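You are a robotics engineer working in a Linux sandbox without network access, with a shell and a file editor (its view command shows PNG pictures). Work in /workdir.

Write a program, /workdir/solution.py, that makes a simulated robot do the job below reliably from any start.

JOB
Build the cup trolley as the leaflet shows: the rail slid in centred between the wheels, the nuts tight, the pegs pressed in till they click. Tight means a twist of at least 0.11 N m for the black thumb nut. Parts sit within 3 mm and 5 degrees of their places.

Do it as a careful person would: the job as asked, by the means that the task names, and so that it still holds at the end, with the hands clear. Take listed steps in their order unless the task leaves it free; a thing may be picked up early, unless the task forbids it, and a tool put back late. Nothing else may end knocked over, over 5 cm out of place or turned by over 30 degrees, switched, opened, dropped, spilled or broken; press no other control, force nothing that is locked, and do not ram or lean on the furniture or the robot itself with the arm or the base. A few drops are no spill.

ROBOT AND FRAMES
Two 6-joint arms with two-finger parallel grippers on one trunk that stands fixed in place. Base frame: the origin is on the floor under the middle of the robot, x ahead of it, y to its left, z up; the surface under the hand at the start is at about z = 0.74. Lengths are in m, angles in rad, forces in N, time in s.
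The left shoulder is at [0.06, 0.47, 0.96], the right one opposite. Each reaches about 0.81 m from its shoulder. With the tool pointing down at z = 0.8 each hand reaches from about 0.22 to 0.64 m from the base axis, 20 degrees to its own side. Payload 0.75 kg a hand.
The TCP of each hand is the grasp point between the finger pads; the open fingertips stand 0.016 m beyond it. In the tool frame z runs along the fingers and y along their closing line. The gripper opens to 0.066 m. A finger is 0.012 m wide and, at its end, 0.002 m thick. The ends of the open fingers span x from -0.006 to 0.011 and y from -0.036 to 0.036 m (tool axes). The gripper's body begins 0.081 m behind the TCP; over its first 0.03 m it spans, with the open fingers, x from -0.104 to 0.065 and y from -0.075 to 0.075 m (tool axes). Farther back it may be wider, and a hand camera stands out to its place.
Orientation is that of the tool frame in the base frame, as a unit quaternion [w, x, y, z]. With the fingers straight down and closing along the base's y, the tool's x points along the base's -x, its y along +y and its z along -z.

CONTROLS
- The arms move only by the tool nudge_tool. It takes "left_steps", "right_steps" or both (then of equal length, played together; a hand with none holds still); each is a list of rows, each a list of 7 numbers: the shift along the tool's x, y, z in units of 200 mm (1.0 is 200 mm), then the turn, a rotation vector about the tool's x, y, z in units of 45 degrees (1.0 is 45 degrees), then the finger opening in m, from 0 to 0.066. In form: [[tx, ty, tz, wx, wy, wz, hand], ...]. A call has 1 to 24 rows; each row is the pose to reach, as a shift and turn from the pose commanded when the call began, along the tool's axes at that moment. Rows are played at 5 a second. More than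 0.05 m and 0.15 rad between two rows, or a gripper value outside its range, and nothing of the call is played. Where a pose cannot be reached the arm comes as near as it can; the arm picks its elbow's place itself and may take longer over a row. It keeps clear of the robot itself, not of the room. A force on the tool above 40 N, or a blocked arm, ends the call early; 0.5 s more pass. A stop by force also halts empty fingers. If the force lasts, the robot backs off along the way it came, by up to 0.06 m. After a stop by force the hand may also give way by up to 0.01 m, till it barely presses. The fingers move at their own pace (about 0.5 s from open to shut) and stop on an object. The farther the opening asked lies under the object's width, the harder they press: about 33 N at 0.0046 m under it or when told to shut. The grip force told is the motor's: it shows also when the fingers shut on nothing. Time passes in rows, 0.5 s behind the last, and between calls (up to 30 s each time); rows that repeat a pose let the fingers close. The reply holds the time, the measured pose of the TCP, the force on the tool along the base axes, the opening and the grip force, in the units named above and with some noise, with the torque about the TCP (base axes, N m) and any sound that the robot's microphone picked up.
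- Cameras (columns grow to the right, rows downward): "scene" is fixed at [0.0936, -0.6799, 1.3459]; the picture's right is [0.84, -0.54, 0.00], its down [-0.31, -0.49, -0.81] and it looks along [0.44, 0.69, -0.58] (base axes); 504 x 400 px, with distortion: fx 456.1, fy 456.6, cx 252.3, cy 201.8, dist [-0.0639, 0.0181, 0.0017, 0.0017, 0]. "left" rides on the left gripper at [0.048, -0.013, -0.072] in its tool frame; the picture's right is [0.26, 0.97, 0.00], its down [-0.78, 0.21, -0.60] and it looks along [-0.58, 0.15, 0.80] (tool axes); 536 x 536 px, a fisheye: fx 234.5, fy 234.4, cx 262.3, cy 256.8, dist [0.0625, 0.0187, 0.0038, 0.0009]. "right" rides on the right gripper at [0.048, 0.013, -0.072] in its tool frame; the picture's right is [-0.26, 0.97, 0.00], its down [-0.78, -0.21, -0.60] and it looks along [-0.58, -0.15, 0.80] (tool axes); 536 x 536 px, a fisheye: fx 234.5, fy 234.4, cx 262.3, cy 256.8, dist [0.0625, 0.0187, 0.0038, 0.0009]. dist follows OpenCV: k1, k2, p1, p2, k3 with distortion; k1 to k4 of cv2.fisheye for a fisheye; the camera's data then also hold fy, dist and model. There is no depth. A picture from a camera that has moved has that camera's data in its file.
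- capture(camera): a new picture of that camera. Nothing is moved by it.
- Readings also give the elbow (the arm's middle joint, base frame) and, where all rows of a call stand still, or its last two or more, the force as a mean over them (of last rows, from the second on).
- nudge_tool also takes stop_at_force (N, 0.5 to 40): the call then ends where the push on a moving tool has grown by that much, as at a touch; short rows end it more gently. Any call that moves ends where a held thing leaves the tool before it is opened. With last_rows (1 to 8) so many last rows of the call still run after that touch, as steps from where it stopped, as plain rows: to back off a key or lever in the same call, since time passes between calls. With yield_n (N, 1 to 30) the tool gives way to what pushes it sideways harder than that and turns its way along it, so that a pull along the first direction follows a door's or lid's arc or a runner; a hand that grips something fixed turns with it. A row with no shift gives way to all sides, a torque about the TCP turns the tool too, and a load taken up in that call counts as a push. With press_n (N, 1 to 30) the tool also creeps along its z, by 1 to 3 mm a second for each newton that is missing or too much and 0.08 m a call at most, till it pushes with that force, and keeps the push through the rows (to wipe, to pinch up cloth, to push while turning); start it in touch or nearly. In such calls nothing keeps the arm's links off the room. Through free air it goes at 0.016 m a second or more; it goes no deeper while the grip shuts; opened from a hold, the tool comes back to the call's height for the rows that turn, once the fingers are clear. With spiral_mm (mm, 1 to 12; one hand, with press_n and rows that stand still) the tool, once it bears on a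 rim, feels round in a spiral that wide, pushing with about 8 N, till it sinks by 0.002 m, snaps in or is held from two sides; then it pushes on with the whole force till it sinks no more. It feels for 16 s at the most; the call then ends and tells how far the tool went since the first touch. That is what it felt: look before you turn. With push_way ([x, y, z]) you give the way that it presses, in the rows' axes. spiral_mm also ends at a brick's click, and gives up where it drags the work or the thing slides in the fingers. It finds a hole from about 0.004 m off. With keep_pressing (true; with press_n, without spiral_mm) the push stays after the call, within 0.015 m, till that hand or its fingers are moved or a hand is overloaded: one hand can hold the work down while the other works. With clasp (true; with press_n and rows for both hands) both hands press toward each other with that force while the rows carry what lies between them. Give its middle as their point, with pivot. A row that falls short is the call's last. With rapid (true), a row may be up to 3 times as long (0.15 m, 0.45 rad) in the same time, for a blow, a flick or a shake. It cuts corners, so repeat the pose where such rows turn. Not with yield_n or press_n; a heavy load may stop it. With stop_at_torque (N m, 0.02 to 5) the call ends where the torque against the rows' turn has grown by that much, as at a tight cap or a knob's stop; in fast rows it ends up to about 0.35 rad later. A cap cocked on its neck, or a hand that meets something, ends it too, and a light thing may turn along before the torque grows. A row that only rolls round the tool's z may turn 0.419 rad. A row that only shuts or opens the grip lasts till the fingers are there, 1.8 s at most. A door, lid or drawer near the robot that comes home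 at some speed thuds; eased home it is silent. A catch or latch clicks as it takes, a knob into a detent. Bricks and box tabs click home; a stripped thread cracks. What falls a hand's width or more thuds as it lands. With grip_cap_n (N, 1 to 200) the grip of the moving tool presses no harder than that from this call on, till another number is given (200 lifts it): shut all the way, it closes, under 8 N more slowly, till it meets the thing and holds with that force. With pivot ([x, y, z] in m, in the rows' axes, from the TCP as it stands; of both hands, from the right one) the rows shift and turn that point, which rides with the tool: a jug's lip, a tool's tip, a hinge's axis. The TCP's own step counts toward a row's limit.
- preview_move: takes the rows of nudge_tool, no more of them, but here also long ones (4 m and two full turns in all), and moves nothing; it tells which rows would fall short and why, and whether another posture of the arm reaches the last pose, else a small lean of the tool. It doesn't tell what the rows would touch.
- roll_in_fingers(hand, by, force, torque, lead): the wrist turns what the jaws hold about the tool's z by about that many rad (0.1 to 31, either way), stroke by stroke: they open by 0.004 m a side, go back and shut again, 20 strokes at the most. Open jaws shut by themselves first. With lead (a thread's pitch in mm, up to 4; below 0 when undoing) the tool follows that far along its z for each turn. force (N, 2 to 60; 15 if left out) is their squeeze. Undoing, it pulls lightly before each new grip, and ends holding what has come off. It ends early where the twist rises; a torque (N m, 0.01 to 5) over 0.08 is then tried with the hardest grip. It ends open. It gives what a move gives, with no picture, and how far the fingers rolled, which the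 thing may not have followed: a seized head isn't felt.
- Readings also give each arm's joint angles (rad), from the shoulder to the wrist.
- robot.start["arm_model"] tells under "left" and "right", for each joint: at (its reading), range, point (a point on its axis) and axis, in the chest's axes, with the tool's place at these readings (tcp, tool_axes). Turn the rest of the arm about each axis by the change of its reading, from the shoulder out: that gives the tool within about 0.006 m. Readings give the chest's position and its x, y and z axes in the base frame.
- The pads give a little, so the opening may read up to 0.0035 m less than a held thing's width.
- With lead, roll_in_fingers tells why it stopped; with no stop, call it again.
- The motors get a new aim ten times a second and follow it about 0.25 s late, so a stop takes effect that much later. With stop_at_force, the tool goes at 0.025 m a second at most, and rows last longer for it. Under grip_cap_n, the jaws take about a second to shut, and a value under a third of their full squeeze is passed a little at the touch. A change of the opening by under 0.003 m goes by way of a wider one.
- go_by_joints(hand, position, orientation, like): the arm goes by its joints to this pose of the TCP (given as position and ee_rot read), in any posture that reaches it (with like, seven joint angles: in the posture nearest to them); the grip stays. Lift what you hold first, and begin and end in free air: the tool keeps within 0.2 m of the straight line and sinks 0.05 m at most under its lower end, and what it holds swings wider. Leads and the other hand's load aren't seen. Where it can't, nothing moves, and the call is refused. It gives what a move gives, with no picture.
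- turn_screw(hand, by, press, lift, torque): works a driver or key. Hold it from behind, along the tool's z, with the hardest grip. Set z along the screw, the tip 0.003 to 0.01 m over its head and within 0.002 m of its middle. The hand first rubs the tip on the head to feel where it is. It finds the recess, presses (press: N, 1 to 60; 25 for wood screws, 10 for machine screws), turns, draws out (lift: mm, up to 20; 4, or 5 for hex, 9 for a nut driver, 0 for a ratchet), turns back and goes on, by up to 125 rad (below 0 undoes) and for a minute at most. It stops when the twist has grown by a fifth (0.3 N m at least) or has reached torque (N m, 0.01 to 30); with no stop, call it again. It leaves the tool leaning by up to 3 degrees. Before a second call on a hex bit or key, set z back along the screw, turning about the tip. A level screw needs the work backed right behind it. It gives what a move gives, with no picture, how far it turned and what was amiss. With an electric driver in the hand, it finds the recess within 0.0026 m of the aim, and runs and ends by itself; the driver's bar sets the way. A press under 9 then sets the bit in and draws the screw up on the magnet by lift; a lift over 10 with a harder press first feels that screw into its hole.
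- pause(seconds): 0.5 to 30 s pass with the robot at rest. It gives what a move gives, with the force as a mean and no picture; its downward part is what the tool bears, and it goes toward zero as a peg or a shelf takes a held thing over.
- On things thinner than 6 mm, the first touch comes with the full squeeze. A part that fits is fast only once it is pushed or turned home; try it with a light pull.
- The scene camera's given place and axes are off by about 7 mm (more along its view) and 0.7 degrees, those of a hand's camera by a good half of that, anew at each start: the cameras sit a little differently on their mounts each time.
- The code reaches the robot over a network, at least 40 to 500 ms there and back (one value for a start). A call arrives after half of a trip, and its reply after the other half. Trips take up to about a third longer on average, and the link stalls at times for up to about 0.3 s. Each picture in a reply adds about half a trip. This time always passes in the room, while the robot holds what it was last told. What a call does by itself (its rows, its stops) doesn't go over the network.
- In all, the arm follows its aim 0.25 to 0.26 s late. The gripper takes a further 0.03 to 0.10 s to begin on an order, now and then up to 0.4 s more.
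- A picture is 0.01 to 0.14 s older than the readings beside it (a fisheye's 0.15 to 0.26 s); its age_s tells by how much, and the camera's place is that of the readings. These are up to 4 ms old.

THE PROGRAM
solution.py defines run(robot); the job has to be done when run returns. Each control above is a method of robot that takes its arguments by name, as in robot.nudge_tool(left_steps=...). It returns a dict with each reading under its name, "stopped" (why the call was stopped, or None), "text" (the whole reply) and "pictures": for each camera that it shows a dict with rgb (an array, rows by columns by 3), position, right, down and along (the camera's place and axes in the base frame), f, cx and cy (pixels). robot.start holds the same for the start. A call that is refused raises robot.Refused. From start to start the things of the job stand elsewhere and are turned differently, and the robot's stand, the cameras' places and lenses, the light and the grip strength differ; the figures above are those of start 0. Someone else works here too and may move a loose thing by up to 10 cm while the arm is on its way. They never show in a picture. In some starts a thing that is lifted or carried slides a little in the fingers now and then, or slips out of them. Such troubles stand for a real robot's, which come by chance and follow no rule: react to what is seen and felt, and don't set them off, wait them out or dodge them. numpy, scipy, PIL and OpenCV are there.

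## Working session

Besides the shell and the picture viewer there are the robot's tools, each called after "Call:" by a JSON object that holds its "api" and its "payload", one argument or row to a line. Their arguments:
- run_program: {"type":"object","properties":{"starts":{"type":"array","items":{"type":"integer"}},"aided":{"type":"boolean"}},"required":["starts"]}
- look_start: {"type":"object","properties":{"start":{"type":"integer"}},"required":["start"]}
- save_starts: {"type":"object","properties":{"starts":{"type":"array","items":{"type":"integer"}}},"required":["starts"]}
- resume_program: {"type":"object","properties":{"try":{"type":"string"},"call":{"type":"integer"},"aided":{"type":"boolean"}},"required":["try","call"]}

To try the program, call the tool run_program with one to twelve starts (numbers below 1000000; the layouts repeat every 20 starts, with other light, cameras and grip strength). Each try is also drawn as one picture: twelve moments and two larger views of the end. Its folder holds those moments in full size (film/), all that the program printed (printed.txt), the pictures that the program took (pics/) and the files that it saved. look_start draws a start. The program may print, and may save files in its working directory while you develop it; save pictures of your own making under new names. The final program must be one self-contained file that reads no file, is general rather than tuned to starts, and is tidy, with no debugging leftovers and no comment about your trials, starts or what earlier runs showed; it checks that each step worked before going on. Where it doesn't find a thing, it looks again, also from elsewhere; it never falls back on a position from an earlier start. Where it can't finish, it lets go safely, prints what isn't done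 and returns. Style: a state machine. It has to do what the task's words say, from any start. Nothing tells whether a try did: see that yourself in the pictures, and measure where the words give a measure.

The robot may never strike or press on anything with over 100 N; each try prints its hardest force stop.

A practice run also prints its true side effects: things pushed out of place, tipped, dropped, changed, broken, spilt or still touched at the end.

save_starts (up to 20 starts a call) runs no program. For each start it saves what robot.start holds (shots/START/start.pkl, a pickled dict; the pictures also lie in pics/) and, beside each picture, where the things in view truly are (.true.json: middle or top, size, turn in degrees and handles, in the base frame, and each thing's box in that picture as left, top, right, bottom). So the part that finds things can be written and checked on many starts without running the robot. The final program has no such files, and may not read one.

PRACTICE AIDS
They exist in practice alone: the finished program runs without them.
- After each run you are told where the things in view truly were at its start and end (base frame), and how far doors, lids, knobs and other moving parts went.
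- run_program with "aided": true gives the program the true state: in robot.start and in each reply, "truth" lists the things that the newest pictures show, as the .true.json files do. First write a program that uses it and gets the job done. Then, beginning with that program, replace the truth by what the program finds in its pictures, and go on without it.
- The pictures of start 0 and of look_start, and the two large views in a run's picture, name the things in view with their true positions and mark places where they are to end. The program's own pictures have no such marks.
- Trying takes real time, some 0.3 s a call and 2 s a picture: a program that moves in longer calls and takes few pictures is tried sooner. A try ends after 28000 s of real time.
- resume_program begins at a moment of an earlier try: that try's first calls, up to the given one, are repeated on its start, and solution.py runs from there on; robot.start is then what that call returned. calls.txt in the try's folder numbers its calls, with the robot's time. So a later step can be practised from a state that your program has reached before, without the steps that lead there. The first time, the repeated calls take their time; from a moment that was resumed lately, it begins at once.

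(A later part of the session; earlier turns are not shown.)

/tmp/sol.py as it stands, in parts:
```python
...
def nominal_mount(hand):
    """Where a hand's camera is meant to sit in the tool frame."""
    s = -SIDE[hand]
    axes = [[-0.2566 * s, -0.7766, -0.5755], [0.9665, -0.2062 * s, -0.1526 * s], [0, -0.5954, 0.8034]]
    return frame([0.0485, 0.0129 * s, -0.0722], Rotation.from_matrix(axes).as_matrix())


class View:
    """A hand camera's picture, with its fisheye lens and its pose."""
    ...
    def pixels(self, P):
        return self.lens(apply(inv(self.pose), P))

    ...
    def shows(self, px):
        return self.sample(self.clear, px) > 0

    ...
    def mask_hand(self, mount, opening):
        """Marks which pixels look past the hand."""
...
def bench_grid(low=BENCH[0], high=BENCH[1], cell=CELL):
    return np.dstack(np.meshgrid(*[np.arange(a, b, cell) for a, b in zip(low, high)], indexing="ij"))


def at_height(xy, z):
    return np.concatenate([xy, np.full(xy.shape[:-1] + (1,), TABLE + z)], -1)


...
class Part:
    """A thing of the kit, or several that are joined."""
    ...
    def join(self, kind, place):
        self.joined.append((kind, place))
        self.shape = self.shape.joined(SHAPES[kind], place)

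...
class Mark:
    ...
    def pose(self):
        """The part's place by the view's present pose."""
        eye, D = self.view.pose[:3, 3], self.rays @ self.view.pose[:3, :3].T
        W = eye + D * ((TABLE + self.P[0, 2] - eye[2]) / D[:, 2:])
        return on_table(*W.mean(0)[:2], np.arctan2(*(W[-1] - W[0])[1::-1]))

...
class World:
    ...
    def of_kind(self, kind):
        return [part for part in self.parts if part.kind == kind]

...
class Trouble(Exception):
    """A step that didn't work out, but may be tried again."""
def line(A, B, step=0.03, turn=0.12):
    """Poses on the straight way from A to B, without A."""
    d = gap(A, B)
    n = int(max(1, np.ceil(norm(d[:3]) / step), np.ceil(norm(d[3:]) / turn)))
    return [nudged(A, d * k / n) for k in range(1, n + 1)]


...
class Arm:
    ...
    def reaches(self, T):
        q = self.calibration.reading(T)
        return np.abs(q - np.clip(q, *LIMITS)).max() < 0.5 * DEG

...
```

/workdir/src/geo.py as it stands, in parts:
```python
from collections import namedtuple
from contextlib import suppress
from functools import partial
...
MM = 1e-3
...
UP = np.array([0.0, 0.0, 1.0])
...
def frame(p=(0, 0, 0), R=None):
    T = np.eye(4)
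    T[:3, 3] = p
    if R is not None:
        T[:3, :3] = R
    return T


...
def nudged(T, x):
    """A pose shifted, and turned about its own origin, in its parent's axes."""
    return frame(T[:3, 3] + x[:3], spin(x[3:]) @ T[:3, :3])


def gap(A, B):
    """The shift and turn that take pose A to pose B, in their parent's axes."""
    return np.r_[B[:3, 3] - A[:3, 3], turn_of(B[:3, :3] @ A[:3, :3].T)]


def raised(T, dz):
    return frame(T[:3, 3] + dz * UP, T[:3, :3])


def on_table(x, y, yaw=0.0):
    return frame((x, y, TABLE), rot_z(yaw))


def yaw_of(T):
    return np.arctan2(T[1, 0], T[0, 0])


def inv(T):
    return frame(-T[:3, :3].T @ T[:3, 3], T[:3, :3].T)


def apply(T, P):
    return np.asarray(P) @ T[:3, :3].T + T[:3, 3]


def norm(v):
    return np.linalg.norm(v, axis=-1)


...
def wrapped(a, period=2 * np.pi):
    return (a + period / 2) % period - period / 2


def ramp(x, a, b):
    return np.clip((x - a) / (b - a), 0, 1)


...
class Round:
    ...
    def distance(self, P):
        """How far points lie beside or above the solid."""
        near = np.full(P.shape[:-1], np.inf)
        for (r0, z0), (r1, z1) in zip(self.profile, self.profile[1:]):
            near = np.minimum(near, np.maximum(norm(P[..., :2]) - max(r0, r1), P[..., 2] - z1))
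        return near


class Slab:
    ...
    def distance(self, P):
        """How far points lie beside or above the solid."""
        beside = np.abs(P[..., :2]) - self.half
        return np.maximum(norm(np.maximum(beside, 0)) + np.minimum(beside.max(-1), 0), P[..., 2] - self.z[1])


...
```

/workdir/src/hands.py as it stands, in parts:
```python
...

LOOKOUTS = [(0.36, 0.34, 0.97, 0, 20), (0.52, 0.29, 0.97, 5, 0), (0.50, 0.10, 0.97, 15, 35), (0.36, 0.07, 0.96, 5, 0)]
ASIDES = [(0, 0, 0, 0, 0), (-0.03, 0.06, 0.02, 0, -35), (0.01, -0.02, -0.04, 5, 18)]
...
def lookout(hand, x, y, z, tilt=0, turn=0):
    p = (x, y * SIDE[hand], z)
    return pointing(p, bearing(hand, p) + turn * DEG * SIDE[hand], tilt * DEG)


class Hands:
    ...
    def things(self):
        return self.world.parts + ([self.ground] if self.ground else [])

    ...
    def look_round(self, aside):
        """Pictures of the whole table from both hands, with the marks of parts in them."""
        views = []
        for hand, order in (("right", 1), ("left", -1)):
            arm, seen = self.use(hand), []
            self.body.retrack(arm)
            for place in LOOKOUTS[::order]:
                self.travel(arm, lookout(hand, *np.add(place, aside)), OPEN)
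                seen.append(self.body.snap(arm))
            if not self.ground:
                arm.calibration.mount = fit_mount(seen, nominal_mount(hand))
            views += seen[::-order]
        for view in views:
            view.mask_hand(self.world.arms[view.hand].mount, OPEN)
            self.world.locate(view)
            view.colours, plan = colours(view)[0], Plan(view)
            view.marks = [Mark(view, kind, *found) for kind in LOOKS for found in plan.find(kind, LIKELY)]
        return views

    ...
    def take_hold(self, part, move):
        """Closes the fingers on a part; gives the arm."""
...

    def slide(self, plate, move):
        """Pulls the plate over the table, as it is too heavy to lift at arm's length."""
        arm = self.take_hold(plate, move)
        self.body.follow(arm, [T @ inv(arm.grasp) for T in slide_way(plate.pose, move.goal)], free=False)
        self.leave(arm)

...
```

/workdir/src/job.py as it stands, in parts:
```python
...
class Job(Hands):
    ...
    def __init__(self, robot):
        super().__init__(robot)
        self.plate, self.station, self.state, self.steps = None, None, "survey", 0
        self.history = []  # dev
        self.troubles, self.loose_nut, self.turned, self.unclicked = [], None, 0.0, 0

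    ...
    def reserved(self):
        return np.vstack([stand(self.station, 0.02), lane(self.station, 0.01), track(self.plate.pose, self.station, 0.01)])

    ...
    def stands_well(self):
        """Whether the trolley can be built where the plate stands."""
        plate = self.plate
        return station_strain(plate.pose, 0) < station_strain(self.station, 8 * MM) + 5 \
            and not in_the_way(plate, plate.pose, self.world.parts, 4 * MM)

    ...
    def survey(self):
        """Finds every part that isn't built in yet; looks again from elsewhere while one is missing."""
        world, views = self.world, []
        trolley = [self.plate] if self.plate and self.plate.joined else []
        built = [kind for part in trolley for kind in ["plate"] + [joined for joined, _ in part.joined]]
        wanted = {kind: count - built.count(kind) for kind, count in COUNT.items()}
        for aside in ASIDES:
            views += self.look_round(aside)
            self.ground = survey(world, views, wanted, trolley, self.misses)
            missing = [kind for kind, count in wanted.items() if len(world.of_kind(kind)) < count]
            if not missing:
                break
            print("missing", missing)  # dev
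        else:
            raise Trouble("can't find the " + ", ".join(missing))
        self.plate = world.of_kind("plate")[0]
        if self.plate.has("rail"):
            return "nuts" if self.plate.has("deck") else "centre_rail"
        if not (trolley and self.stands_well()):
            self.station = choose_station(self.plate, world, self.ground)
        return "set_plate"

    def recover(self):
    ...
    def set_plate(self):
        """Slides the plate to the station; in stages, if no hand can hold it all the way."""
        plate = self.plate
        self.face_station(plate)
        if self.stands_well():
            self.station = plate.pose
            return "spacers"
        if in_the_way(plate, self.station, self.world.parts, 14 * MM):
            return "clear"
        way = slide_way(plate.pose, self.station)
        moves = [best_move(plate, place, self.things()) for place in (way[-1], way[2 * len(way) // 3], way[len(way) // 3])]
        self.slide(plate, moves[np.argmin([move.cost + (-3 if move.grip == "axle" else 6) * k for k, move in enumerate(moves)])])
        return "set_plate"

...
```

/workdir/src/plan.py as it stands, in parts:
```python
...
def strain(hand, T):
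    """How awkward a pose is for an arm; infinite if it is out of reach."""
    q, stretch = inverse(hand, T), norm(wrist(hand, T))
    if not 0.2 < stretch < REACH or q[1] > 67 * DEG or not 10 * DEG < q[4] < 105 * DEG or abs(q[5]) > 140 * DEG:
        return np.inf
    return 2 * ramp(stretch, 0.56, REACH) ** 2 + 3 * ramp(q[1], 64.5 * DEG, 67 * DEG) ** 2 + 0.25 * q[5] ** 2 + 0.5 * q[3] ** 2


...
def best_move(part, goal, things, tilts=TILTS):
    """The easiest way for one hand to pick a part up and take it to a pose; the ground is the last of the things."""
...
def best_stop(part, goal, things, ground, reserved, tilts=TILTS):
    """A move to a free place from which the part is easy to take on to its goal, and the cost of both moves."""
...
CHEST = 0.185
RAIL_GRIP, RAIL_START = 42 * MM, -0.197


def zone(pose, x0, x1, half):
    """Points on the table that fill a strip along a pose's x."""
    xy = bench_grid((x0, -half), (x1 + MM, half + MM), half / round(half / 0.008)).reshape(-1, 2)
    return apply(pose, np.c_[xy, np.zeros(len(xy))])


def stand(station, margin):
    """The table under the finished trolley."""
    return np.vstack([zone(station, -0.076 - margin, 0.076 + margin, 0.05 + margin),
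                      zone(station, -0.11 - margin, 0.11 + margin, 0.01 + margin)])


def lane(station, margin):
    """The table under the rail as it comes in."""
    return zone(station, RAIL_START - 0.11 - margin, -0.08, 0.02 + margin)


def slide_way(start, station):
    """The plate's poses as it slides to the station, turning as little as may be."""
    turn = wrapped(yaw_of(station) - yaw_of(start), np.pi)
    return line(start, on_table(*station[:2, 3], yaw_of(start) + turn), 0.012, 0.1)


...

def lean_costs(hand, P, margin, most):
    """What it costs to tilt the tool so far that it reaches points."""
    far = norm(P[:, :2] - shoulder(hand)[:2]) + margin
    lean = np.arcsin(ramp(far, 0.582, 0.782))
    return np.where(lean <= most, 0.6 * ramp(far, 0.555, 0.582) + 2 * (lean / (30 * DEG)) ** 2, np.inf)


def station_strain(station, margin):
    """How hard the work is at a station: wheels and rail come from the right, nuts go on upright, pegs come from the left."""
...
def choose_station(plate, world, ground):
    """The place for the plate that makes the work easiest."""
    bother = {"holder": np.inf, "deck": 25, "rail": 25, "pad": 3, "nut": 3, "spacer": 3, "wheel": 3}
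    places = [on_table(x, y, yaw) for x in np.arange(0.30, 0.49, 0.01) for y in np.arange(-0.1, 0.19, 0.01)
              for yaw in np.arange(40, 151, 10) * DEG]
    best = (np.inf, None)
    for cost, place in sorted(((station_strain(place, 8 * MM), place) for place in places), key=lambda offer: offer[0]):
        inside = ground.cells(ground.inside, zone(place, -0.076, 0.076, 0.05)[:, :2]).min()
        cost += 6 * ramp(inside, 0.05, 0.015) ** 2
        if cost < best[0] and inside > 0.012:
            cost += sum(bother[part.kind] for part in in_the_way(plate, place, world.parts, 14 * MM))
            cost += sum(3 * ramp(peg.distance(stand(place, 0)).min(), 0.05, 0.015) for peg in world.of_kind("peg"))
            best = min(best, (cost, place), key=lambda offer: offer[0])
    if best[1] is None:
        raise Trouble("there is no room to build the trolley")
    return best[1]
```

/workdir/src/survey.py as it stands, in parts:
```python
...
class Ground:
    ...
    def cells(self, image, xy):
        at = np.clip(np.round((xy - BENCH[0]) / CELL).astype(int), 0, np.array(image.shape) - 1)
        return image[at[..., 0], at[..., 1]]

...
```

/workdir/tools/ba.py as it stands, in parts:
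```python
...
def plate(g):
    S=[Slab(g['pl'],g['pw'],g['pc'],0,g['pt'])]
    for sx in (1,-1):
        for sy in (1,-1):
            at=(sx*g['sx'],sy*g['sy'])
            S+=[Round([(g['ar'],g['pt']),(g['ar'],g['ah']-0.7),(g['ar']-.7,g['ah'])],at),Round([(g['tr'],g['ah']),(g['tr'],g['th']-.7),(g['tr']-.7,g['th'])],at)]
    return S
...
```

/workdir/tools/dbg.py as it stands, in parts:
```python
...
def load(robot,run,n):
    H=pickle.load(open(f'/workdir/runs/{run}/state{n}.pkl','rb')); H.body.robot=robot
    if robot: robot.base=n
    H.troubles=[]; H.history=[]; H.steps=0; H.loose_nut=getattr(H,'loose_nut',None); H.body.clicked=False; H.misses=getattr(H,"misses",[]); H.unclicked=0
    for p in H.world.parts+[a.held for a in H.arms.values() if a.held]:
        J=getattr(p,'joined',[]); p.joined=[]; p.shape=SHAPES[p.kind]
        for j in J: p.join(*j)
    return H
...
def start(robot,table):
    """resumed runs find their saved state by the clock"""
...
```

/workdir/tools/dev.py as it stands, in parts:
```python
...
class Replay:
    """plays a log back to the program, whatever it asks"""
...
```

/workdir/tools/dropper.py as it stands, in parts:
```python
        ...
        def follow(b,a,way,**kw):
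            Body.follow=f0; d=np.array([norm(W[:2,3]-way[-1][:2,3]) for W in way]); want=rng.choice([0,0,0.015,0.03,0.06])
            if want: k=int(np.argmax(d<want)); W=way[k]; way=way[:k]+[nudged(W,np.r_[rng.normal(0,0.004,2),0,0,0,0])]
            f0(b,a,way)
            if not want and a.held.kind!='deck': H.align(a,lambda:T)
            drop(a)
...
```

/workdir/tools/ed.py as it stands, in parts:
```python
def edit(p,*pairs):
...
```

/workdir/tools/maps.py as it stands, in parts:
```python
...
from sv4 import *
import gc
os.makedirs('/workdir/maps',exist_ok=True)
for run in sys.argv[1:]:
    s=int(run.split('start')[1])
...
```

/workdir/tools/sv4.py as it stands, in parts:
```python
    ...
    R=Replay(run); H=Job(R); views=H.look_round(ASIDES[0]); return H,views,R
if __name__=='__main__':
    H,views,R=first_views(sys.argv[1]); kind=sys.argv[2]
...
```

View /workdir/v/030_start58.png

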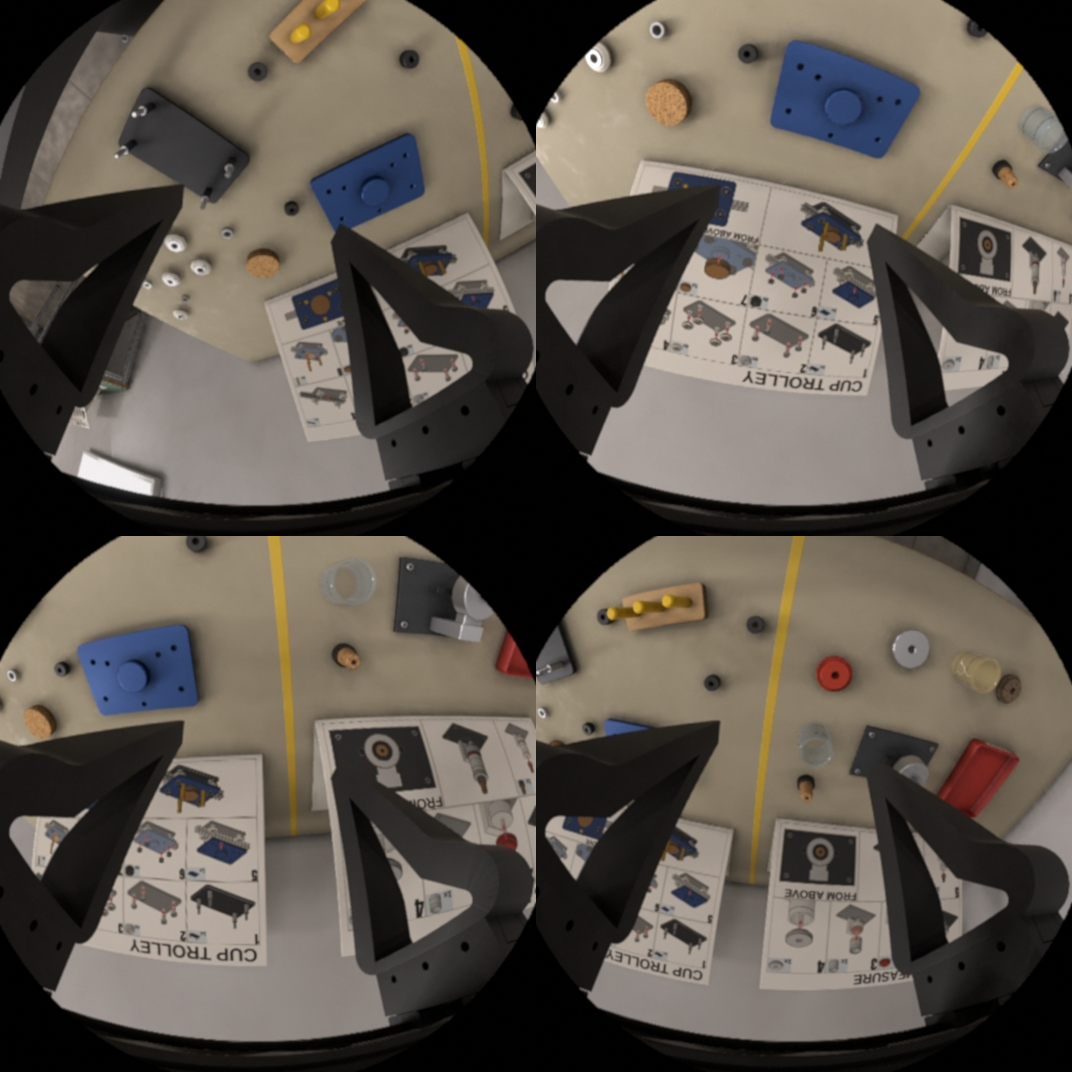

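```bash
cd /workdir; export PYTHONPATH=$PYTHONPATH:/workdir/tools; cat src/kin.py src/motion.py; cat > tools/cover.py <<'E'
import sys; sys.path.insert(0,'/workdir/tools')
from dbg import *
R=Replay('030_start58'); V={h:View(R.start['pictures'][h]) for h in SIDE}
for h in SIDE: V[h].mask_hand(nominal_mount(h),OPEN); V[h].clear=cv2.erode(V[h].clear,np.ones((31,31),np.uint8),borderValue=0)
xy=bench_grid((0.26,-0.48),(0.63,0.37),0.01); P=at_height(xy,0.01)
def q(h,L):
    T=lookout(h,*L); v=V[h]; v.pose=T@nominal_mount(h); d=norm(P-v.pose[:3,3])
    return v.shows(v.pixels(P))*ramp(d,0.46,0.33)*np.isfinite(strain(h,T))
def cov(Ls): return np.sort([q(h,L) for h in SIDE for L in Ls],0)[::-1]
def score(Ls): c=cov(Ls); return np.mean((1-c[0])**2*2+(1-c[1])**2+0.2*(1-c[2])**2)
def show(Ls):
    c=cov(Ls); print(Ls,round(score(Ls),3))
    for r in range(len(xy)-1,-1,-3): print(''.join(str(min(9,int(10*x))) for x in c[0][r,::-2]),''.join(str(min(9,int(10*x))) for x in c[1][r,::-2]))
show(LOOKOUTS)
rng=np.random.default_rng(0); Ls=np.array([(0.36, 0.34, 0.97, 0, 20), (0.52, 0.29, 0.97, 5, 0), (0.50, 0.10, 0.97, 15, 35), (0.36, 0.07, 0.96, 5, 0),(0.27,0.2,0.97,0,0)]); b=score(Ls)
for i in range(2500):
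    M=Ls.copy(); k=rng.choice([0,0,1,2,4,4]); M[k]+=rng.normal(size=5)*(0.015,0.02,0,0,8)*(rng.random(5)<0.5); M[:,0]=np.clip(M[:,0],0.27,0.52); M[:,4]=np.clip(M[:,4],-45,45); s=score(M)
    if s<b: Ls,b=M,s
show(Ls.round(2).tolist())
E
python3 tools/cover.py
```

```text
from det import *


# ---------------------------------------------------------------- arm geometry

UPPER_ARM, FOREARM, HAND = np.array([0.05955, 0, 0.3]), 0.3, 0.1998
DOWN = np.diag([-1.0, 1.0, -1.0])
LIMITS = DEG * np.array([(-170, -100, 24, -170, 5, -170), (170, 68.3, 170, 170, 120, 170)])


def shoulder(hand):
    return np.array([0.06, 0.47 * SIDE[hand], 0.96])


def forward(hand, q):
    """The tool's pose for waist, shoulder, elbow, forearm roll, wrist pitch and twist."""
    waist = rot_z(q[0])
    fore = waist @ rot_y(q[1] + q[2])
    R = fore @ rot_z(q[3]) @ rot_y(q[4]) @ rot_z(q[5])
    return frame(shoulder(hand) + waist @ rot_y(q[1]) @ UPPER_ARM + fore[:, 2] * FOREARM + R[:, 2] * HAND, R)


def wrist(hand, T):
    return T[:3, 3] - T[:3, 2] * HAND - shoulder(hand)


def inverse(hand, T):
    """The joint angles for a pose of the tool, or for the nearest one that the arm reaches."""
    w, upper, lean = wrist(hand, T), norm(UPPER_ARM), np.arctan2(UPPER_ARM[0], UPPER_ARM[2])
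    bend = np.arccos(np.clip((w @ w - upper ** 2 - FOREARM ** 2) / (2 * upper * FOREARM), -1, 1))
    lift = np.arctan2(norm(w[:2]), w[2]) - np.arctan2(FOREARM * np.sin(bend), upper + FOREARM * np.cos(bend))
    waist = np.arctan2(w[1], w[0])
    M = (rot_z(waist) @ rot_y(lift + bend)).T @ T[:3, :3]
    return np.array([waist, lift - lean, bend + lean, np.arctan2(M[1, 2], M[0, 2]),
                     np.arccos(np.clip(M[2, 2], -1, 1)), np.arctan2(M[2, 1], -M[2, 0])])


def jacobian(hand, q):
    T = forward(hand, q)
    return np.array([gap(T, forward(hand, q + d)) for d in 1e-6 * np.eye(6)]).T / 1e-6


def pointing(p, heading, tilt=0.0):
    """A pose with the fingers down, or tilted from there toward a heading."""
    return frame(p, rot_z(heading) @ rot_y(-tilt) @ DOWN)


def bearing(hand, p):
    d = np.asarray(p)[:2] - shoulder(hand)[:2]
    return np.arctan2(d[1], d[0])


class Calibration:
    """How an arm's true joints and camera differ from what it reads."""

    def __init__(self, hand):
        self.hand, self.mount = hand, nominal_mount(hand)
        self.errors, self.slip = np.zeros(8), np.zeros(6)

    def prior(self):
        middle = (0.42, 0.15 * SIDE[self.hand], 0.85)
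        q = inverse(self.hand, pointing(middle, bearing(self.hand, middle)))
        J = jacobian(self.hand, q)[:3] @ self.effects(q)
        spread = np.array([2.0, 2.0, 2.0, 3.0, 3.0, 2.2, 0.4, 0.8]) * DEG
        return np.linalg.inv(np.diag(spread ** -2) + J.T @ J / (5 * MM) ** 2)

    def effects(self, q):
        """Joint changes per error: six offsets, and the sag of shoulder and elbow under their load."""
        fore = np.sin(q[1] + q[2])
        sag = np.zeros((6, 2))
        sag[1, 0], sag[2, 1] = np.sin(q[1] + 0.2) + 0.6 * fore - 1.2, fore - 1
        return np.c_[np.eye(6), sag]

    def tool(self, q, slip=None):
        """The true pose of the tool at a reading of the joints."""
        return nudged(forward(self.hand, q + self.effects(q) @ self.errors), self.slip if slip is None else slip)

    def reading(self, T):
        """What the joints read when the tool is truly at a pose."""
        q = inverse(self.hand, nudged(T, -self.slip))
        return q - self.effects(q) @ self.errors
from survey import *


# ---------------------------------------------------------------- moving the arms

GIVE = 1e-3 * np.array([3, 5.6, 2.3, 8, 4.5, 70])  # of each joint, in rad for a N m
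LAGS = 1e-3 * np.array([  # of each joint, turning forward and backward: unloaded, and by the lean of upper arm, forearm and hand
    [(-2.2, 0, 0, 0), (-8.2, 8.7, 7.3, 3.7), (-2.5, 0, 1.6, -1.1), (-1.5, 0, 0, 0), (-1.6, 0, 0, 4.5), (-2.7, 0, 0, 0)],
    [(2.7, 0, 0, 0), (10.1, 29, 17.5, 5.1), (8.1, 0, 3.9, -1.6), (1.7, 0, 0, 0), (3.9, 0, 0, 6.2), (1.5, 0, 0, 0)]])
LOADS = {"rail": 0.8e-3, "deck": 2.4e-3}


class Trouble(Exception):
    """A step that didn't work out, but may be tried again."""


def line(A, B, step=0.03, turn=0.12):
    """Poses on the straight way from A to B, without A."""
    d = gap(A, B)
    n = int(max(1, np.ceil(norm(d[:3]) / step), np.ceil(norm(d[3:]) / turn)))
    return [nudged(A, d * k / n) for k in range(1, n + 1)]


def twisted(poses, point, angle):
    """The same poses, turned to and fro about the upright through a point."""
    swings = angle * np.sin(np.linspace(0, np.pi * max(1, round(len(poses) / 4)), len(poses) + 1)[1:])
    return [frame(point) @ frame(R=rot_z(swing)) @ frame(-point) @ T for T, swing in zip(poses, swings)]


def wiggled(T, radius):
    """Poses that lead the fingertips, from the wrist, round a widening spiral about a pose and back to it."""
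    sizes, back = np.r_[np.linspace(0.25, 1, 13), np.ones(6), 0.6, 0.3, 0] * radius / HAND, frame((0, 0, -HAND))
    return [T @ back @ frame(R=spin((size * np.cos(k), size * np.sin(k), 0))) @ inv(back) for k, size in enumerate(sizes)]


class Arm:
    """One arm: what it reads, what it was last told, and what it holds."""

    def __init__(self, hand, calibration, reply):
        self.hand, self.calibration = hand, calibration
        self.read(reply)
        self.aim, self.exact, self.opening = self.q.copy(), False, OPEN
        self.learnt = np.zeros((2, 6))
        self.held, self.grip, self.grasp = None, None, None

    def read(self, reply):
        w, x, y, z = reply[self.hand + "_ee_rot"]
        self.q = inverse(self.hand, frame(reply[self.hand + "_position"], Rotation.from_quat([x, y, z, w]).as_matrix()))
        self.width = reply[self.hand + "_grip_width"]
        self.twist = -np.dot(reply[self.hand + "_moment"], forward(self.hand, self.q)[:3, 2])
        self.joints = list(reply[self.hand + "_joint angles"])

    @property
    def tool(self):
        return self.calibration.tool(self.q)

    def reaches(self, T):
        q = self.calibration.reading(T)
        return np.abs(q - np.clip(q, *LIMITS)).max() < 0.5 * DEG

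    def lags(self, q):
        """How far each joint reads from its command while it turns forward, and backward."""
        leans = np.sin([np.pi / 2, q[1] + 0.2, q[1] + q[2], q[1] + q[2] + q[4]])
        levers = np.array([norm(UPPER_ARM) * leans[1], 0]) + FOREARM * leans[2]
        lags = LAGS @ leans + self.learnt
        lags[:, 1:3] += LOADS.get(self.held and self.held.kind, 0) * np.array([[5, 2], [10, 6]]) * levers
        ahead, back = lags
        return (ahead + back) / 2 + np.outer((-0.5, 0.5), np.maximum(back - ahead, 2e-3))

    def commands(self, readings):
        """Joint commands that lead through these readings in spite of friction, and each joint's last way."""
        last, way, out = self.q.copy(), np.zeros(6), []
        for q in readings:
            moving = np.abs(q - last) > 7e-4
            way[moving], last[moving] = np.sign(q - last)[moving], q[moving]
            ahead, back = self.lags(q)
            out.append(last - (ahead + back) / 2 - way * (ahead - back) / 2)
        return out, way

    def learn(self, q, way):
        """Corrects the lags by how far the joints came to rest from a reading that was meant."""
        miss = np.clip(self.q - q, -0.006, 0.006)
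        self.learnt += 0.1 * miss * np.array([way > 0, way < 0])

    def rows(self, commands):
        """The rows of nudge_tool for joint commands."""
        back = inv(forward(self.hand, self.aim))
        steps = [back @ forward(self.hand, command) for command in commands]
        return [[float(v) for v in np.r_[T[:3, 3] / 0.2, turn_of(T[:3, :3]) / (45 * DEG), self.opening]] for T in steps]


class Body:
    """The robot: both arms and their cameras."""

    def __init__(self, robot, world):
        self.robot, self.world = robot, world
        self.arms = {hand: Arm(hand, world.arms[hand], robot.start) for hand in SIDE}
        self.reply, self.clicked = None, False

    def call(self, control, **arguments):
        try:
            self.reply = getattr(self.robot, control)(**arguments)
        except self.robot.Refused as refusal:
            raise Trouble(f"a move was refused ({refusal})")
        heard = " ".join(text for text in self.reply["text"].splitlines() if text.startswith("heard"))
        self.clicked |= "snap" in heard or "click" in heard
        if heard:  # dev
            print("  ", heard)  # dev
        for arm in self.arms.values():
            arm.read(self.reply)
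        return self.reply

    def lose_track(self, arm):
        """After a call that moved the command by itself, that is taken to lie where the arm rests."""
        arm.aim, arm.exact = arm.q - arm.lags(arm.q).mean(0), False

    def retrack(self, arm):
        """Sets the command to a known pose near the present one; needs free air."""
        if not arm.exact:
            aim = arm.q - arm.lags(arm.q).mean(0)
            T = forward(arm.hand, aim)
            x, y, z, w = Rotation.from_matrix(T[:3, :3]).as_quat().tolist()
            self.call("go_by_joints", hand=arm.hand, position=T[:3, 3].tolist(), orientation=[w, x, y, z], like=arm.joints)
            arm.aim, arm.exact = aim, True

    def send(self, arm, commands, **options):
        """Plays joint commands; steps that are too long for a row are split."""
        fine, ahead = [arm.aim], list(np.clip(commands, *LIMITS))
        while ahead:
            d = gap(forward(arm.hand, fine[-1]), forward(arm.hand, ahead[0]))
            if norm(d[:3]) > 0.047 or norm(d[3:]) > 0.142 or np.abs(ahead[0] - fine[-1]).max() > 0.3:
                ahead.insert(0, (fine[-1] + ahead[0]) / 2)
            else:
                fine.append(ahead.pop(0))
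        for k in range(1, len(fine), 24):
            batch = fine[k:k + 24]
            self.call("nudge_tool", **{arm.hand + "_steps": arm.rows(batch)}, **options)
            arm.aim = batch[-1]
            if self.reply["stopped"]:
                self.lose_track(arm)
                if "left the tool" in self.reply["stopped"] and arm.held:
                    raise Trouble(f"the {arm.held.kind} slipped out of the fingers")
                return False
        return True

    def press(self, arm, poses, forces):
        """Leads the tool through true poses while it pushes straight down with a force, or one for each."""
        readings = [arm.calibration.reading(T) for T in poses]
        per_newton = -GIVE * jacobian(arm.hand, readings[-1])[2]
        commands = list(arm.commands(readings)[0] + np.outer(forces, per_newton))
        return self.send(arm, commands + commands[-1:])

    def follow(self, arm, poses, rest=2, free=True, **options):
        """Leads the tool through true poses, and leaves the joints without strain so that they don't creep."""
        readings = [arm.calibration.reading(T) for T in poses]
        commands, way = arm.commands(readings)
        last = readings[-1]
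        done = self.send(arm, commands + commands[-1:] * rest + [last - arm.lags(last).mean(0)] * (rest > 0), **options)
        if done and free and np.abs(arm.q - last).max() > 0.04:
            print("   lost track", (arm.q - last) / MM)  # dev
            self.lose_track(arm)
        elif done and free and rest:
            arm.learn(last, way)
        return done

    def go(self, arm, T, step=0.03, **options):
        if not arm.reaches(T):
            raise Trouble("the hand doesn't reach so far")
        return self.follow(arm, line(arm.tool, T, step), **options)

    def lift(self, arm, height, step=0.012):
        self.follow(arm, line(arm.tool, raised(arm.tool, height), step))

    def reach(self, arm, T, within=0.8 * MM, height=2 * MM, tries=2):
        """Corrects the tool's place till the readings agree with a pose."""
        for _ in range(tries):
            miss = gap(arm.tool, T)
            if norm(miss[:2]) < within and abs(miss[2]) < height and norm(miss[3:]) < 0.8 * DEG:
                break
            self.go(arm, T)

    def roll(self, arm, angle, step=0.4, rest=2, **options):
        """Turns the last joint alone to an angle."""
        turns = np.linspace(0, angle - arm.aim[5], int(abs(angle - arm.aim[5]) / step) + 2)[1:]
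        rows = [[0, 0, 0, 0, 0, float(turn / (45 * DEG)), arm.opening] for turn in turns]
        self.call("nudge_tool", **{arm.hand + "_steps": rows + rows[-1:] * rest}, **options)
        arm.aim = np.r_[arm.aim[:5], angle]
        if self.reply["stopped"]:
            self.lose_track(arm)

    def grip(self, arm, opening, rows=1, **options):
        arm.opening = float(np.clip(opening, 0, OPEN))
        return self.send(arm, [arm.aim] * rows, **options)

    def snap(self, arm):
        """A picture from the hand's camera, placed by the arm's calibration."""
        view = View(self.robot.capture(camera=arm.hand)["pictures"][arm.hand])
        view.hand, view.slip, view.opening = arm.hand, np.zeros(6), arm.width
        arm.q = view.q = inverse(arm.hand, view.pose @ inv(nominal_mount(arm.hand)))
        view.mask_hand(arm.calibration.mount, arm.width)
        self.world.locate(view)
        return view
[(0.36, 0.34, 0.97, 0, 20), (0.52, 0.29, 0.97, 5, 0), (0.5, 0.1, 0.97, 15, 35), (0.36, 0.07, 0.96, 5, 0)] 0.36
9999999998999999980899999998999999999998776 2345567783344567720277654433877655432221110
9999999999999999999999999999999999999999887 4456678944555678899988765554498766544433322
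9999999999999999999999999999999999999999988 5567789999666789999999876669999877655555440
9999999999999999999999999999999999999999998 7777899999998899999999988999999987777766650
9999999999999999999999999999999999999999999 8888999999999999999999999999999998888887700
9999999999999999999999999999999999999999999 9999999999999999999999999999999999999998100
9999999999999999999999999999999999999999999 9999999999999999999999999999999999999999000
9999999999999999999999999999999999999999998 9999999999999889999999889999999999999999900
9999999999999999999999999999999999999999999 0000099999998654999994568999999990000000000
9999999999999999999999999999999999999999999 0000099999987654399934567899999900000000000
9999999999999999999999999999999999999999999 0000000999987654999994567899990000000000000
9999999999999999999999999999999999999999999 0000000000987899999999987890000000000000000
9999999999989999999999999899999999999999999 0000000000067899999999987600000000000000000
[[0.4, 0.28, 0.97, 0.0, 17.01], [0.47, 0.27, 0.97, 5.0, -29.29], [0.52, 0.17, 0.97, 15.0, 19.79], [0.36, 0.07, 0.96, 5.0, 0.0], [0.28, 0.33, 0.97, 0.0, -45.0]] 0.091
8888999999999999877789999999999998888877665 6788444777655434567654345567774448876544321
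9999999999999999988899999999999999999998876 7899999988766545678765456678899999987654321
9999999999999999998999999999999999999999887 8999999999877656788876567789999999998765432
9999999999999999999999999999999999999999998 8999999999988666789876668899999999998876543
9999999999999999999999999999999999999999998 9999999999999967999997699999999999999876555
9999999999999999999999999999999999999999996 9999999999999999999999999999999999999998876
9999999999999999999999999999999999999999887 9999999999999999999999999999999999999999877
9999999999999999999999999999999999999999998 9999999999999889999999889999999999999999987
9999999999999999999999999999999999999999999 9999999999999887999997889999999999999999987
9999999999999999999999999999999999999999999 9999999999999987699967899999999999999999988
9999999999999999999999999999999999999999999 9999999999999887999997889999999999999999987
9999999999999999999999999999999999999999999 9999999998999899999999989998999999999999987
9999999999999999999999999999999999999999999 9999999997768899999999988678999999999999887
```

```bash
cd /workdir; cp -r src src_ctx8; export PYTHONPATH=$PYTHONPATH:/workdir/tools; cat tools/ed.py; cat tools/hunt1.py; ls runs/030*/hunt*.pkl | wc -l
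python3 - <<'E'
from ed import edit
edit('src/geo.py',("from collections import namedtuple\n","import gc\nfrom collections import namedtuple\n"))
edit('src/hands.py',
("LOOKOUTS = [(0.36, 0.34, 0.97, 0, 20), (0.52, 0.29, 0.97, 5, 0), (0.50, 0.10, 0.97, 15, 35), (0.36, 0.07, 0.96, 5, 0)]",
 "LOOKOUTS = [  # x, y to the hand's own side, z, and the tool's tilt and turn in degrees\n    (0.28, 0.33, 0.97, 0, -45), (0.37, 0.33, 0.97, 0, 20), (0.52, 0.29, 0.97, 5, 0), (0.50, 0.10, 0.97, 15, 35), (0.36, 0.07, 0.96, 5, 0)]"),
("""        views = []
        for hand, order""","""        views = []
        gc.collect()
        for hand, order"""),
("""    def slide(self, plate, move):
        \"\"\"Pulls the plate over the table, as it is too heavy to lift at arm's length.\"\"\"
        arm = self.take_hold(plate, move)
        self.body.follow(arm, [T @ inv(arm.grasp) for T in slide_way(plate.pose, move.goal)], free=False)
""","""    def slide(self, plate, move, way):
        \"\"\"Pulls the plate over the table, as it is too heavy to lift at arm's length.\"\"\"
        arm = self.take_hold(plate, move)
        self.body.follow(arm, [T @ inv(arm.grasp) for T in line(plate.pose, way[0], 0.012) + way[1:]], free=False)
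"""))
edit('src/plan.py',
(("def slide_way(start, station):","def lean_costs("),'''def slide_way(start, station, bend=0.0):
    """The plate's poses as it slides to the station, turning as little as may be; the way may be bent to one side."""
    turn = wrapped(yaw_of(station) - yaw_of(start), np.pi)
    way = line(start, on_table(*station[:2, 3], yaw_of(start) + turn), 0.012 / (1 + abs(bend)), 0.1)
    aside = np.r_[bend * np.cross(UP, gap(start, station)[:3]), 0, 0, 0]
    return [nudged(T, aside * np.sin(np.pi * k / len(way))) for k, T in enumerate(way, 1)]


def track(way, margin):
    """The table over which the plate slides."""
    under = zone(frame(), -0.075 - margin, 0.075 + margin, 0.042 + margin)
    return np.vstack([apply(T, under) for T in way])


def in_the_way(way, station, parts, margin):
    """The parts that lie on the plate's way or where the trolley is to stand, or would be left where the rail comes in."""
    taken, feed = np.vstack([stand(station, margin), track(way, 0.7 * margin)]), lane(station, margin)

    def lies_on(part, P):
        P = P[norm(P[:, :2] - part.xy) < part.radius]
        return len(P) and part.distance(P).min() < 0

    return [part for part in parts if part.kind in BOTHER
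            and (lies_on(part, taken) or part.kind not in ("spacer", "wheel", "rail") and lies_on(part, feed))]


def best_way(start, station, parts, ground, margin):
    """The plate's way to a station for which least has to be moved aside; before it, its cost."""
    def bother(way):
        return sum(BOTHER[part.kind] for part in in_the_way(way, station, parts, margin))

    least, best = bother([station]), (np.inf, None)
    for bend in (0, 0.1, -0.1, 0.2, -0.2, 0.35, -0.35):
        cost, way = 20 * abs(bend), slide_way(start, station, bend)
        if cost + least < best[0] and (not bend or ground.cells(ground.inside, track(way, 0)[:, :2]).min() > 4 * MM):
            best = min(best, (cost + bother(way), way), key=lambda offer: offer[0])
    return best


'''),
("""RAIL_GRIP, RAIL_START = 42 * MM, -0.197
""","""RAIL_GRIP, RAIL_START = 42 * MM, -0.197
BOTHER = {"holder": np.inf, "deck": 25, "rail": 25, "pad": 3, "nut": 3, "spacer": 3, "wheel": 3}
"""),
("""    bother = {"holder": np.inf, "deck": 25, "rail": 25, "pad": 3, "nut": 3, "spacer": 3, "wheel": 3}
""",""),
("""            cost += sum(bother[part.kind] for part in in_the_way(plate, place, world.parts, 14 * MM))
""","""            cost += best_way(plate.pose, place, world.parts, ground, 16 * MM)[0]
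"""))
E
grep -n "lean_costs(hand" src/plan.py; sed -n '/def best_way/,/def station_strain/p' src/plan.py
```

```text
def edit(p,*pairs):
    p='/workdir/'+p; s=open(p).read()
    for a,b in pairs:
        if isinstance(a,tuple):
            i=s.index(a[0]); j=s.index(a[1],i) if a[1] else len(s); s=s[:i]+b+s[j:]
        else:
            assert s.count(a)==1,(p,a,s.count(a)); s=s.replace(a,b)
    open(p,'w').write(s)
from tru1 import *
run=sys.argv[1]; LL={L['n']:L for L in light(run)}
for a in sys.argv[2:]:
    n,kind=a.split(':'); L=LL[int(n)]; L['P']=[[k,p,j,False] for k,p,j in L['parts']]; v=mkview(L); parts=[p for p in mkparts(L,SHAPES) if not p.held]; pl=[p for p in parts if p.kind=='plate'][0]
    p=Part(kind,frame(apply(v.tool,(0,0,0.02))*(1,1,0)+(0.02,0.01,0.8),pl.pose[:3,:3])); t=time.time(); s=hunt([v],p,parts); T=inv(pl.pose)@p.pose
    print(a,round(s,2),T[:3,3]/MM,turn_of(T[:3,:3])/DEG,round(time.time()-t))
    ims=globals().setdefault('ims',[]); ims.append(crop(v,v.pixels(p.pose[:3,3]),70,2.5,[Outline(v,p).project()[0]],gamma=0.7))
grid(ims,4,'/workdir/v/a.png')
30
222:def lean_costs(hand, P, margin, most):
def best_way(start, station, parts, ground, margin):
    """The plate's way to a station for which least has to be moved aside; before it, its cost."""
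    def bother(way):
        return sum(BOTHER[part.kind] for part in in_the_way(way, station, parts, margin))

    least, best = bother([station]), (np.inf, None)
    for bend in (0, 0.1, -0.1, 0.2, -0.2, 0.35, -0.35):
        cost, way = 20 * abs(bend), slide_way(start, station, bend)
        if cost + least < best[0] and (not bend or ground.cells(ground.inside, track(way, 0)[:, :2]).min() > 4 * MM):
            best = min(best, (cost + bother(way), way), key=lambda offer: offer[0])
    return best


def lean_costs(hand, P, margin, most):
    """What it costs to tilt the tool so far that it reaches points."""
    far = norm(P[:, :2] - shoulder(hand)[:2]) + margin
    lean = np.arcsin(ramp(far, 0.582, 0.782))
    return np.where(lean <= most, 0.6 * ramp(far, 0.555, 0.582) + 2 * (lean / (30 * DEG)) ** 2, np.inf)


def station_strain(station, margin):
```

```bash
cd /workdir; export PYTHONPATH=$PYTHONPATH:/workdir/tools
python3 - <<'E'
from ed import edit
edit('src/job.py',
("""        self.plate, self.station, self.state, self.steps = None, None, "survey", 0
""","""        self.state, self.steps = "survey", 0
        self.plate, self.station, self.way = None, None, None
"""),
("track(self.plate.pose, self.station, 0.01)])","track(self.way, 0.01)])"),
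("in_the_way(plate, plate.pose, self.world.parts, 4 * MM)","in_the_way([plate.pose], plate.pose, self.world.parts, 4 * MM)"),
("""            self.station = choose_station(self.plate, world, self.ground)
""","""            self.station = choose_station(self.plate, world, self.ground)
            self.way = [self.station]
"""),
(("""            self.station = plate.pose
            return "spacers\"""","""        offers = [best_stop(part, raised(self.station"""),'''            self.station, self.way = plate.pose, [plate.pose]
            return "spacers"
        way = best_way(plate.pose, self.station, self.world.parts, self.ground, 13 * MM)[1]
        if way is None:
            raise Trouble("the peg holder is in the way")
        self.way, offers = way, []
        if in_the_way(way, self.station, self.world.parts, 13 * MM):
            return "clear"
        for k in range(3):
            stage = way[:len(way) - k * len(way) // 3]
            move = best_move(plate, stage[-1], self.things())
            if move.hand and all(self.arms[move.hand].reaches(T @ move.grasp) for T in stage):
                offers.append((move.cost + (-3 if move.grip == "axle" else 6) * k, move, stage))
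        if not offers:
            raise Trouble("no way to move the plate")
        self.slide(plate, *min(offers, key=lambda offer: offer[0])[1:])
        return "set_plate"

    def clear(self):
        """Moves aside a part that lies where the trolley is to be built."""
        blocking = in_the_way(self.way, self.station, self.world.parts, 13 * MM)
'''))
E
cat > tools/st3.py <<'E'
import sys; sys.path.insert(0,'/workdir/tools')
from dbg import *
def draw(W,G,st,way,txt):
    img=np.zeros(G.inside.shape+(3,),np.uint8); img[...,1]=np.clip(G.inside*3000,0,80)
    def put(P,c):
        at=np.clip(np.round((P[:,:2]-BENCH[0])/CELL).astype(int),0,np.array(G.inside.shape)-1); img[at[:,0],at[:,1]]=c
    for p in W.parts: img[p.distance(at_height(G.xy,0.002))<0]=(0,200,255) if p.kind=='holder' else 200
    if st is not None: put(track(way,0),(255,120,0)); put(stand(st,0),(0,0,255)); put(lane(st,0),(255,0,255))
    img=np.ascontiguousarray(img[260:20:-1,500:40:-1]); cv2.putText(img,txt,(3,14),0,0.5,(255,255,255)); return img
def solve(W,G):
    plate=W.of_kind('plate')[0]; t=time.time()
    try: st=choose_station(plate,W,G)
    except Trouble: return None,None,'NO ROOM'
    c,way=best_way(plate.pose,st,W.parts,G,13*MM)
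    return st,way,f'{st[0,3]:.2f} {st[1,3]:.2f} {yaw_of(st)/DEG:.0f} s{station_strain(st,8*MM):.0f} w{c:.0f} t{time.time()-t:.0f}'
if __name__=='__main__':
    ims=[]
    for s in range(20):
        W,G=pickle.load(open(f'/workdir/maps/{s}.pkl','rb'))
        if not W.of_kind('holder'): W.add(Part('holder',on_table(0.292,0.175,100*DEG)))
        st,way,txt=solve(W,G); print(s,txt,flush=True); ims.append(draw(W,G,st,way,f'{s} {txt}'))
    cv2.imwrite('/workdir/v/a.png',np.vstack([np.hstack(ims[i:i+4]) for i in range(0,20,4)]))
E
python3 tools/st3.py
```

```text
0 0.34 0.05 90 s7 w6 t4
1 0.33 0.04 90 s5 w9 t7
2 0.34 -0.02 100 s12 w6 t9
3 0.32 0.05 110 s6 w16 t19
4 0.34 -0.07 90 s15 w3 t7
5 0.37 -0.06 110 s16 w3 t11
6 0.35 -0.08 120 s17 w15 t10
7 0.39 0.02 60 s13 w9 t10
8 0.32 -0.08 90 s15 w9 t8
9 0.33 0.05 130 s6 w9 t10
10 0.33 -0.04 150 s12 w8 t14
11 0.33 0.04 90 s5 w6 t4
12 0.31 0.02 120 s4 w6 t6
13 0.41 0.10 110 s26 w8 t8
14 0.40 -0.01 110 s17 w6 t6
15 0.37 -0.03 130 s14 w12 t22
16 0.33 0.05 130 s6 w0 t3
17 0.32 -0.08 100 s15 w11 t12
18 0.30 0.02 140 s3 w3 t3
19 0.32 0.03 140 s5 w15 t15
```

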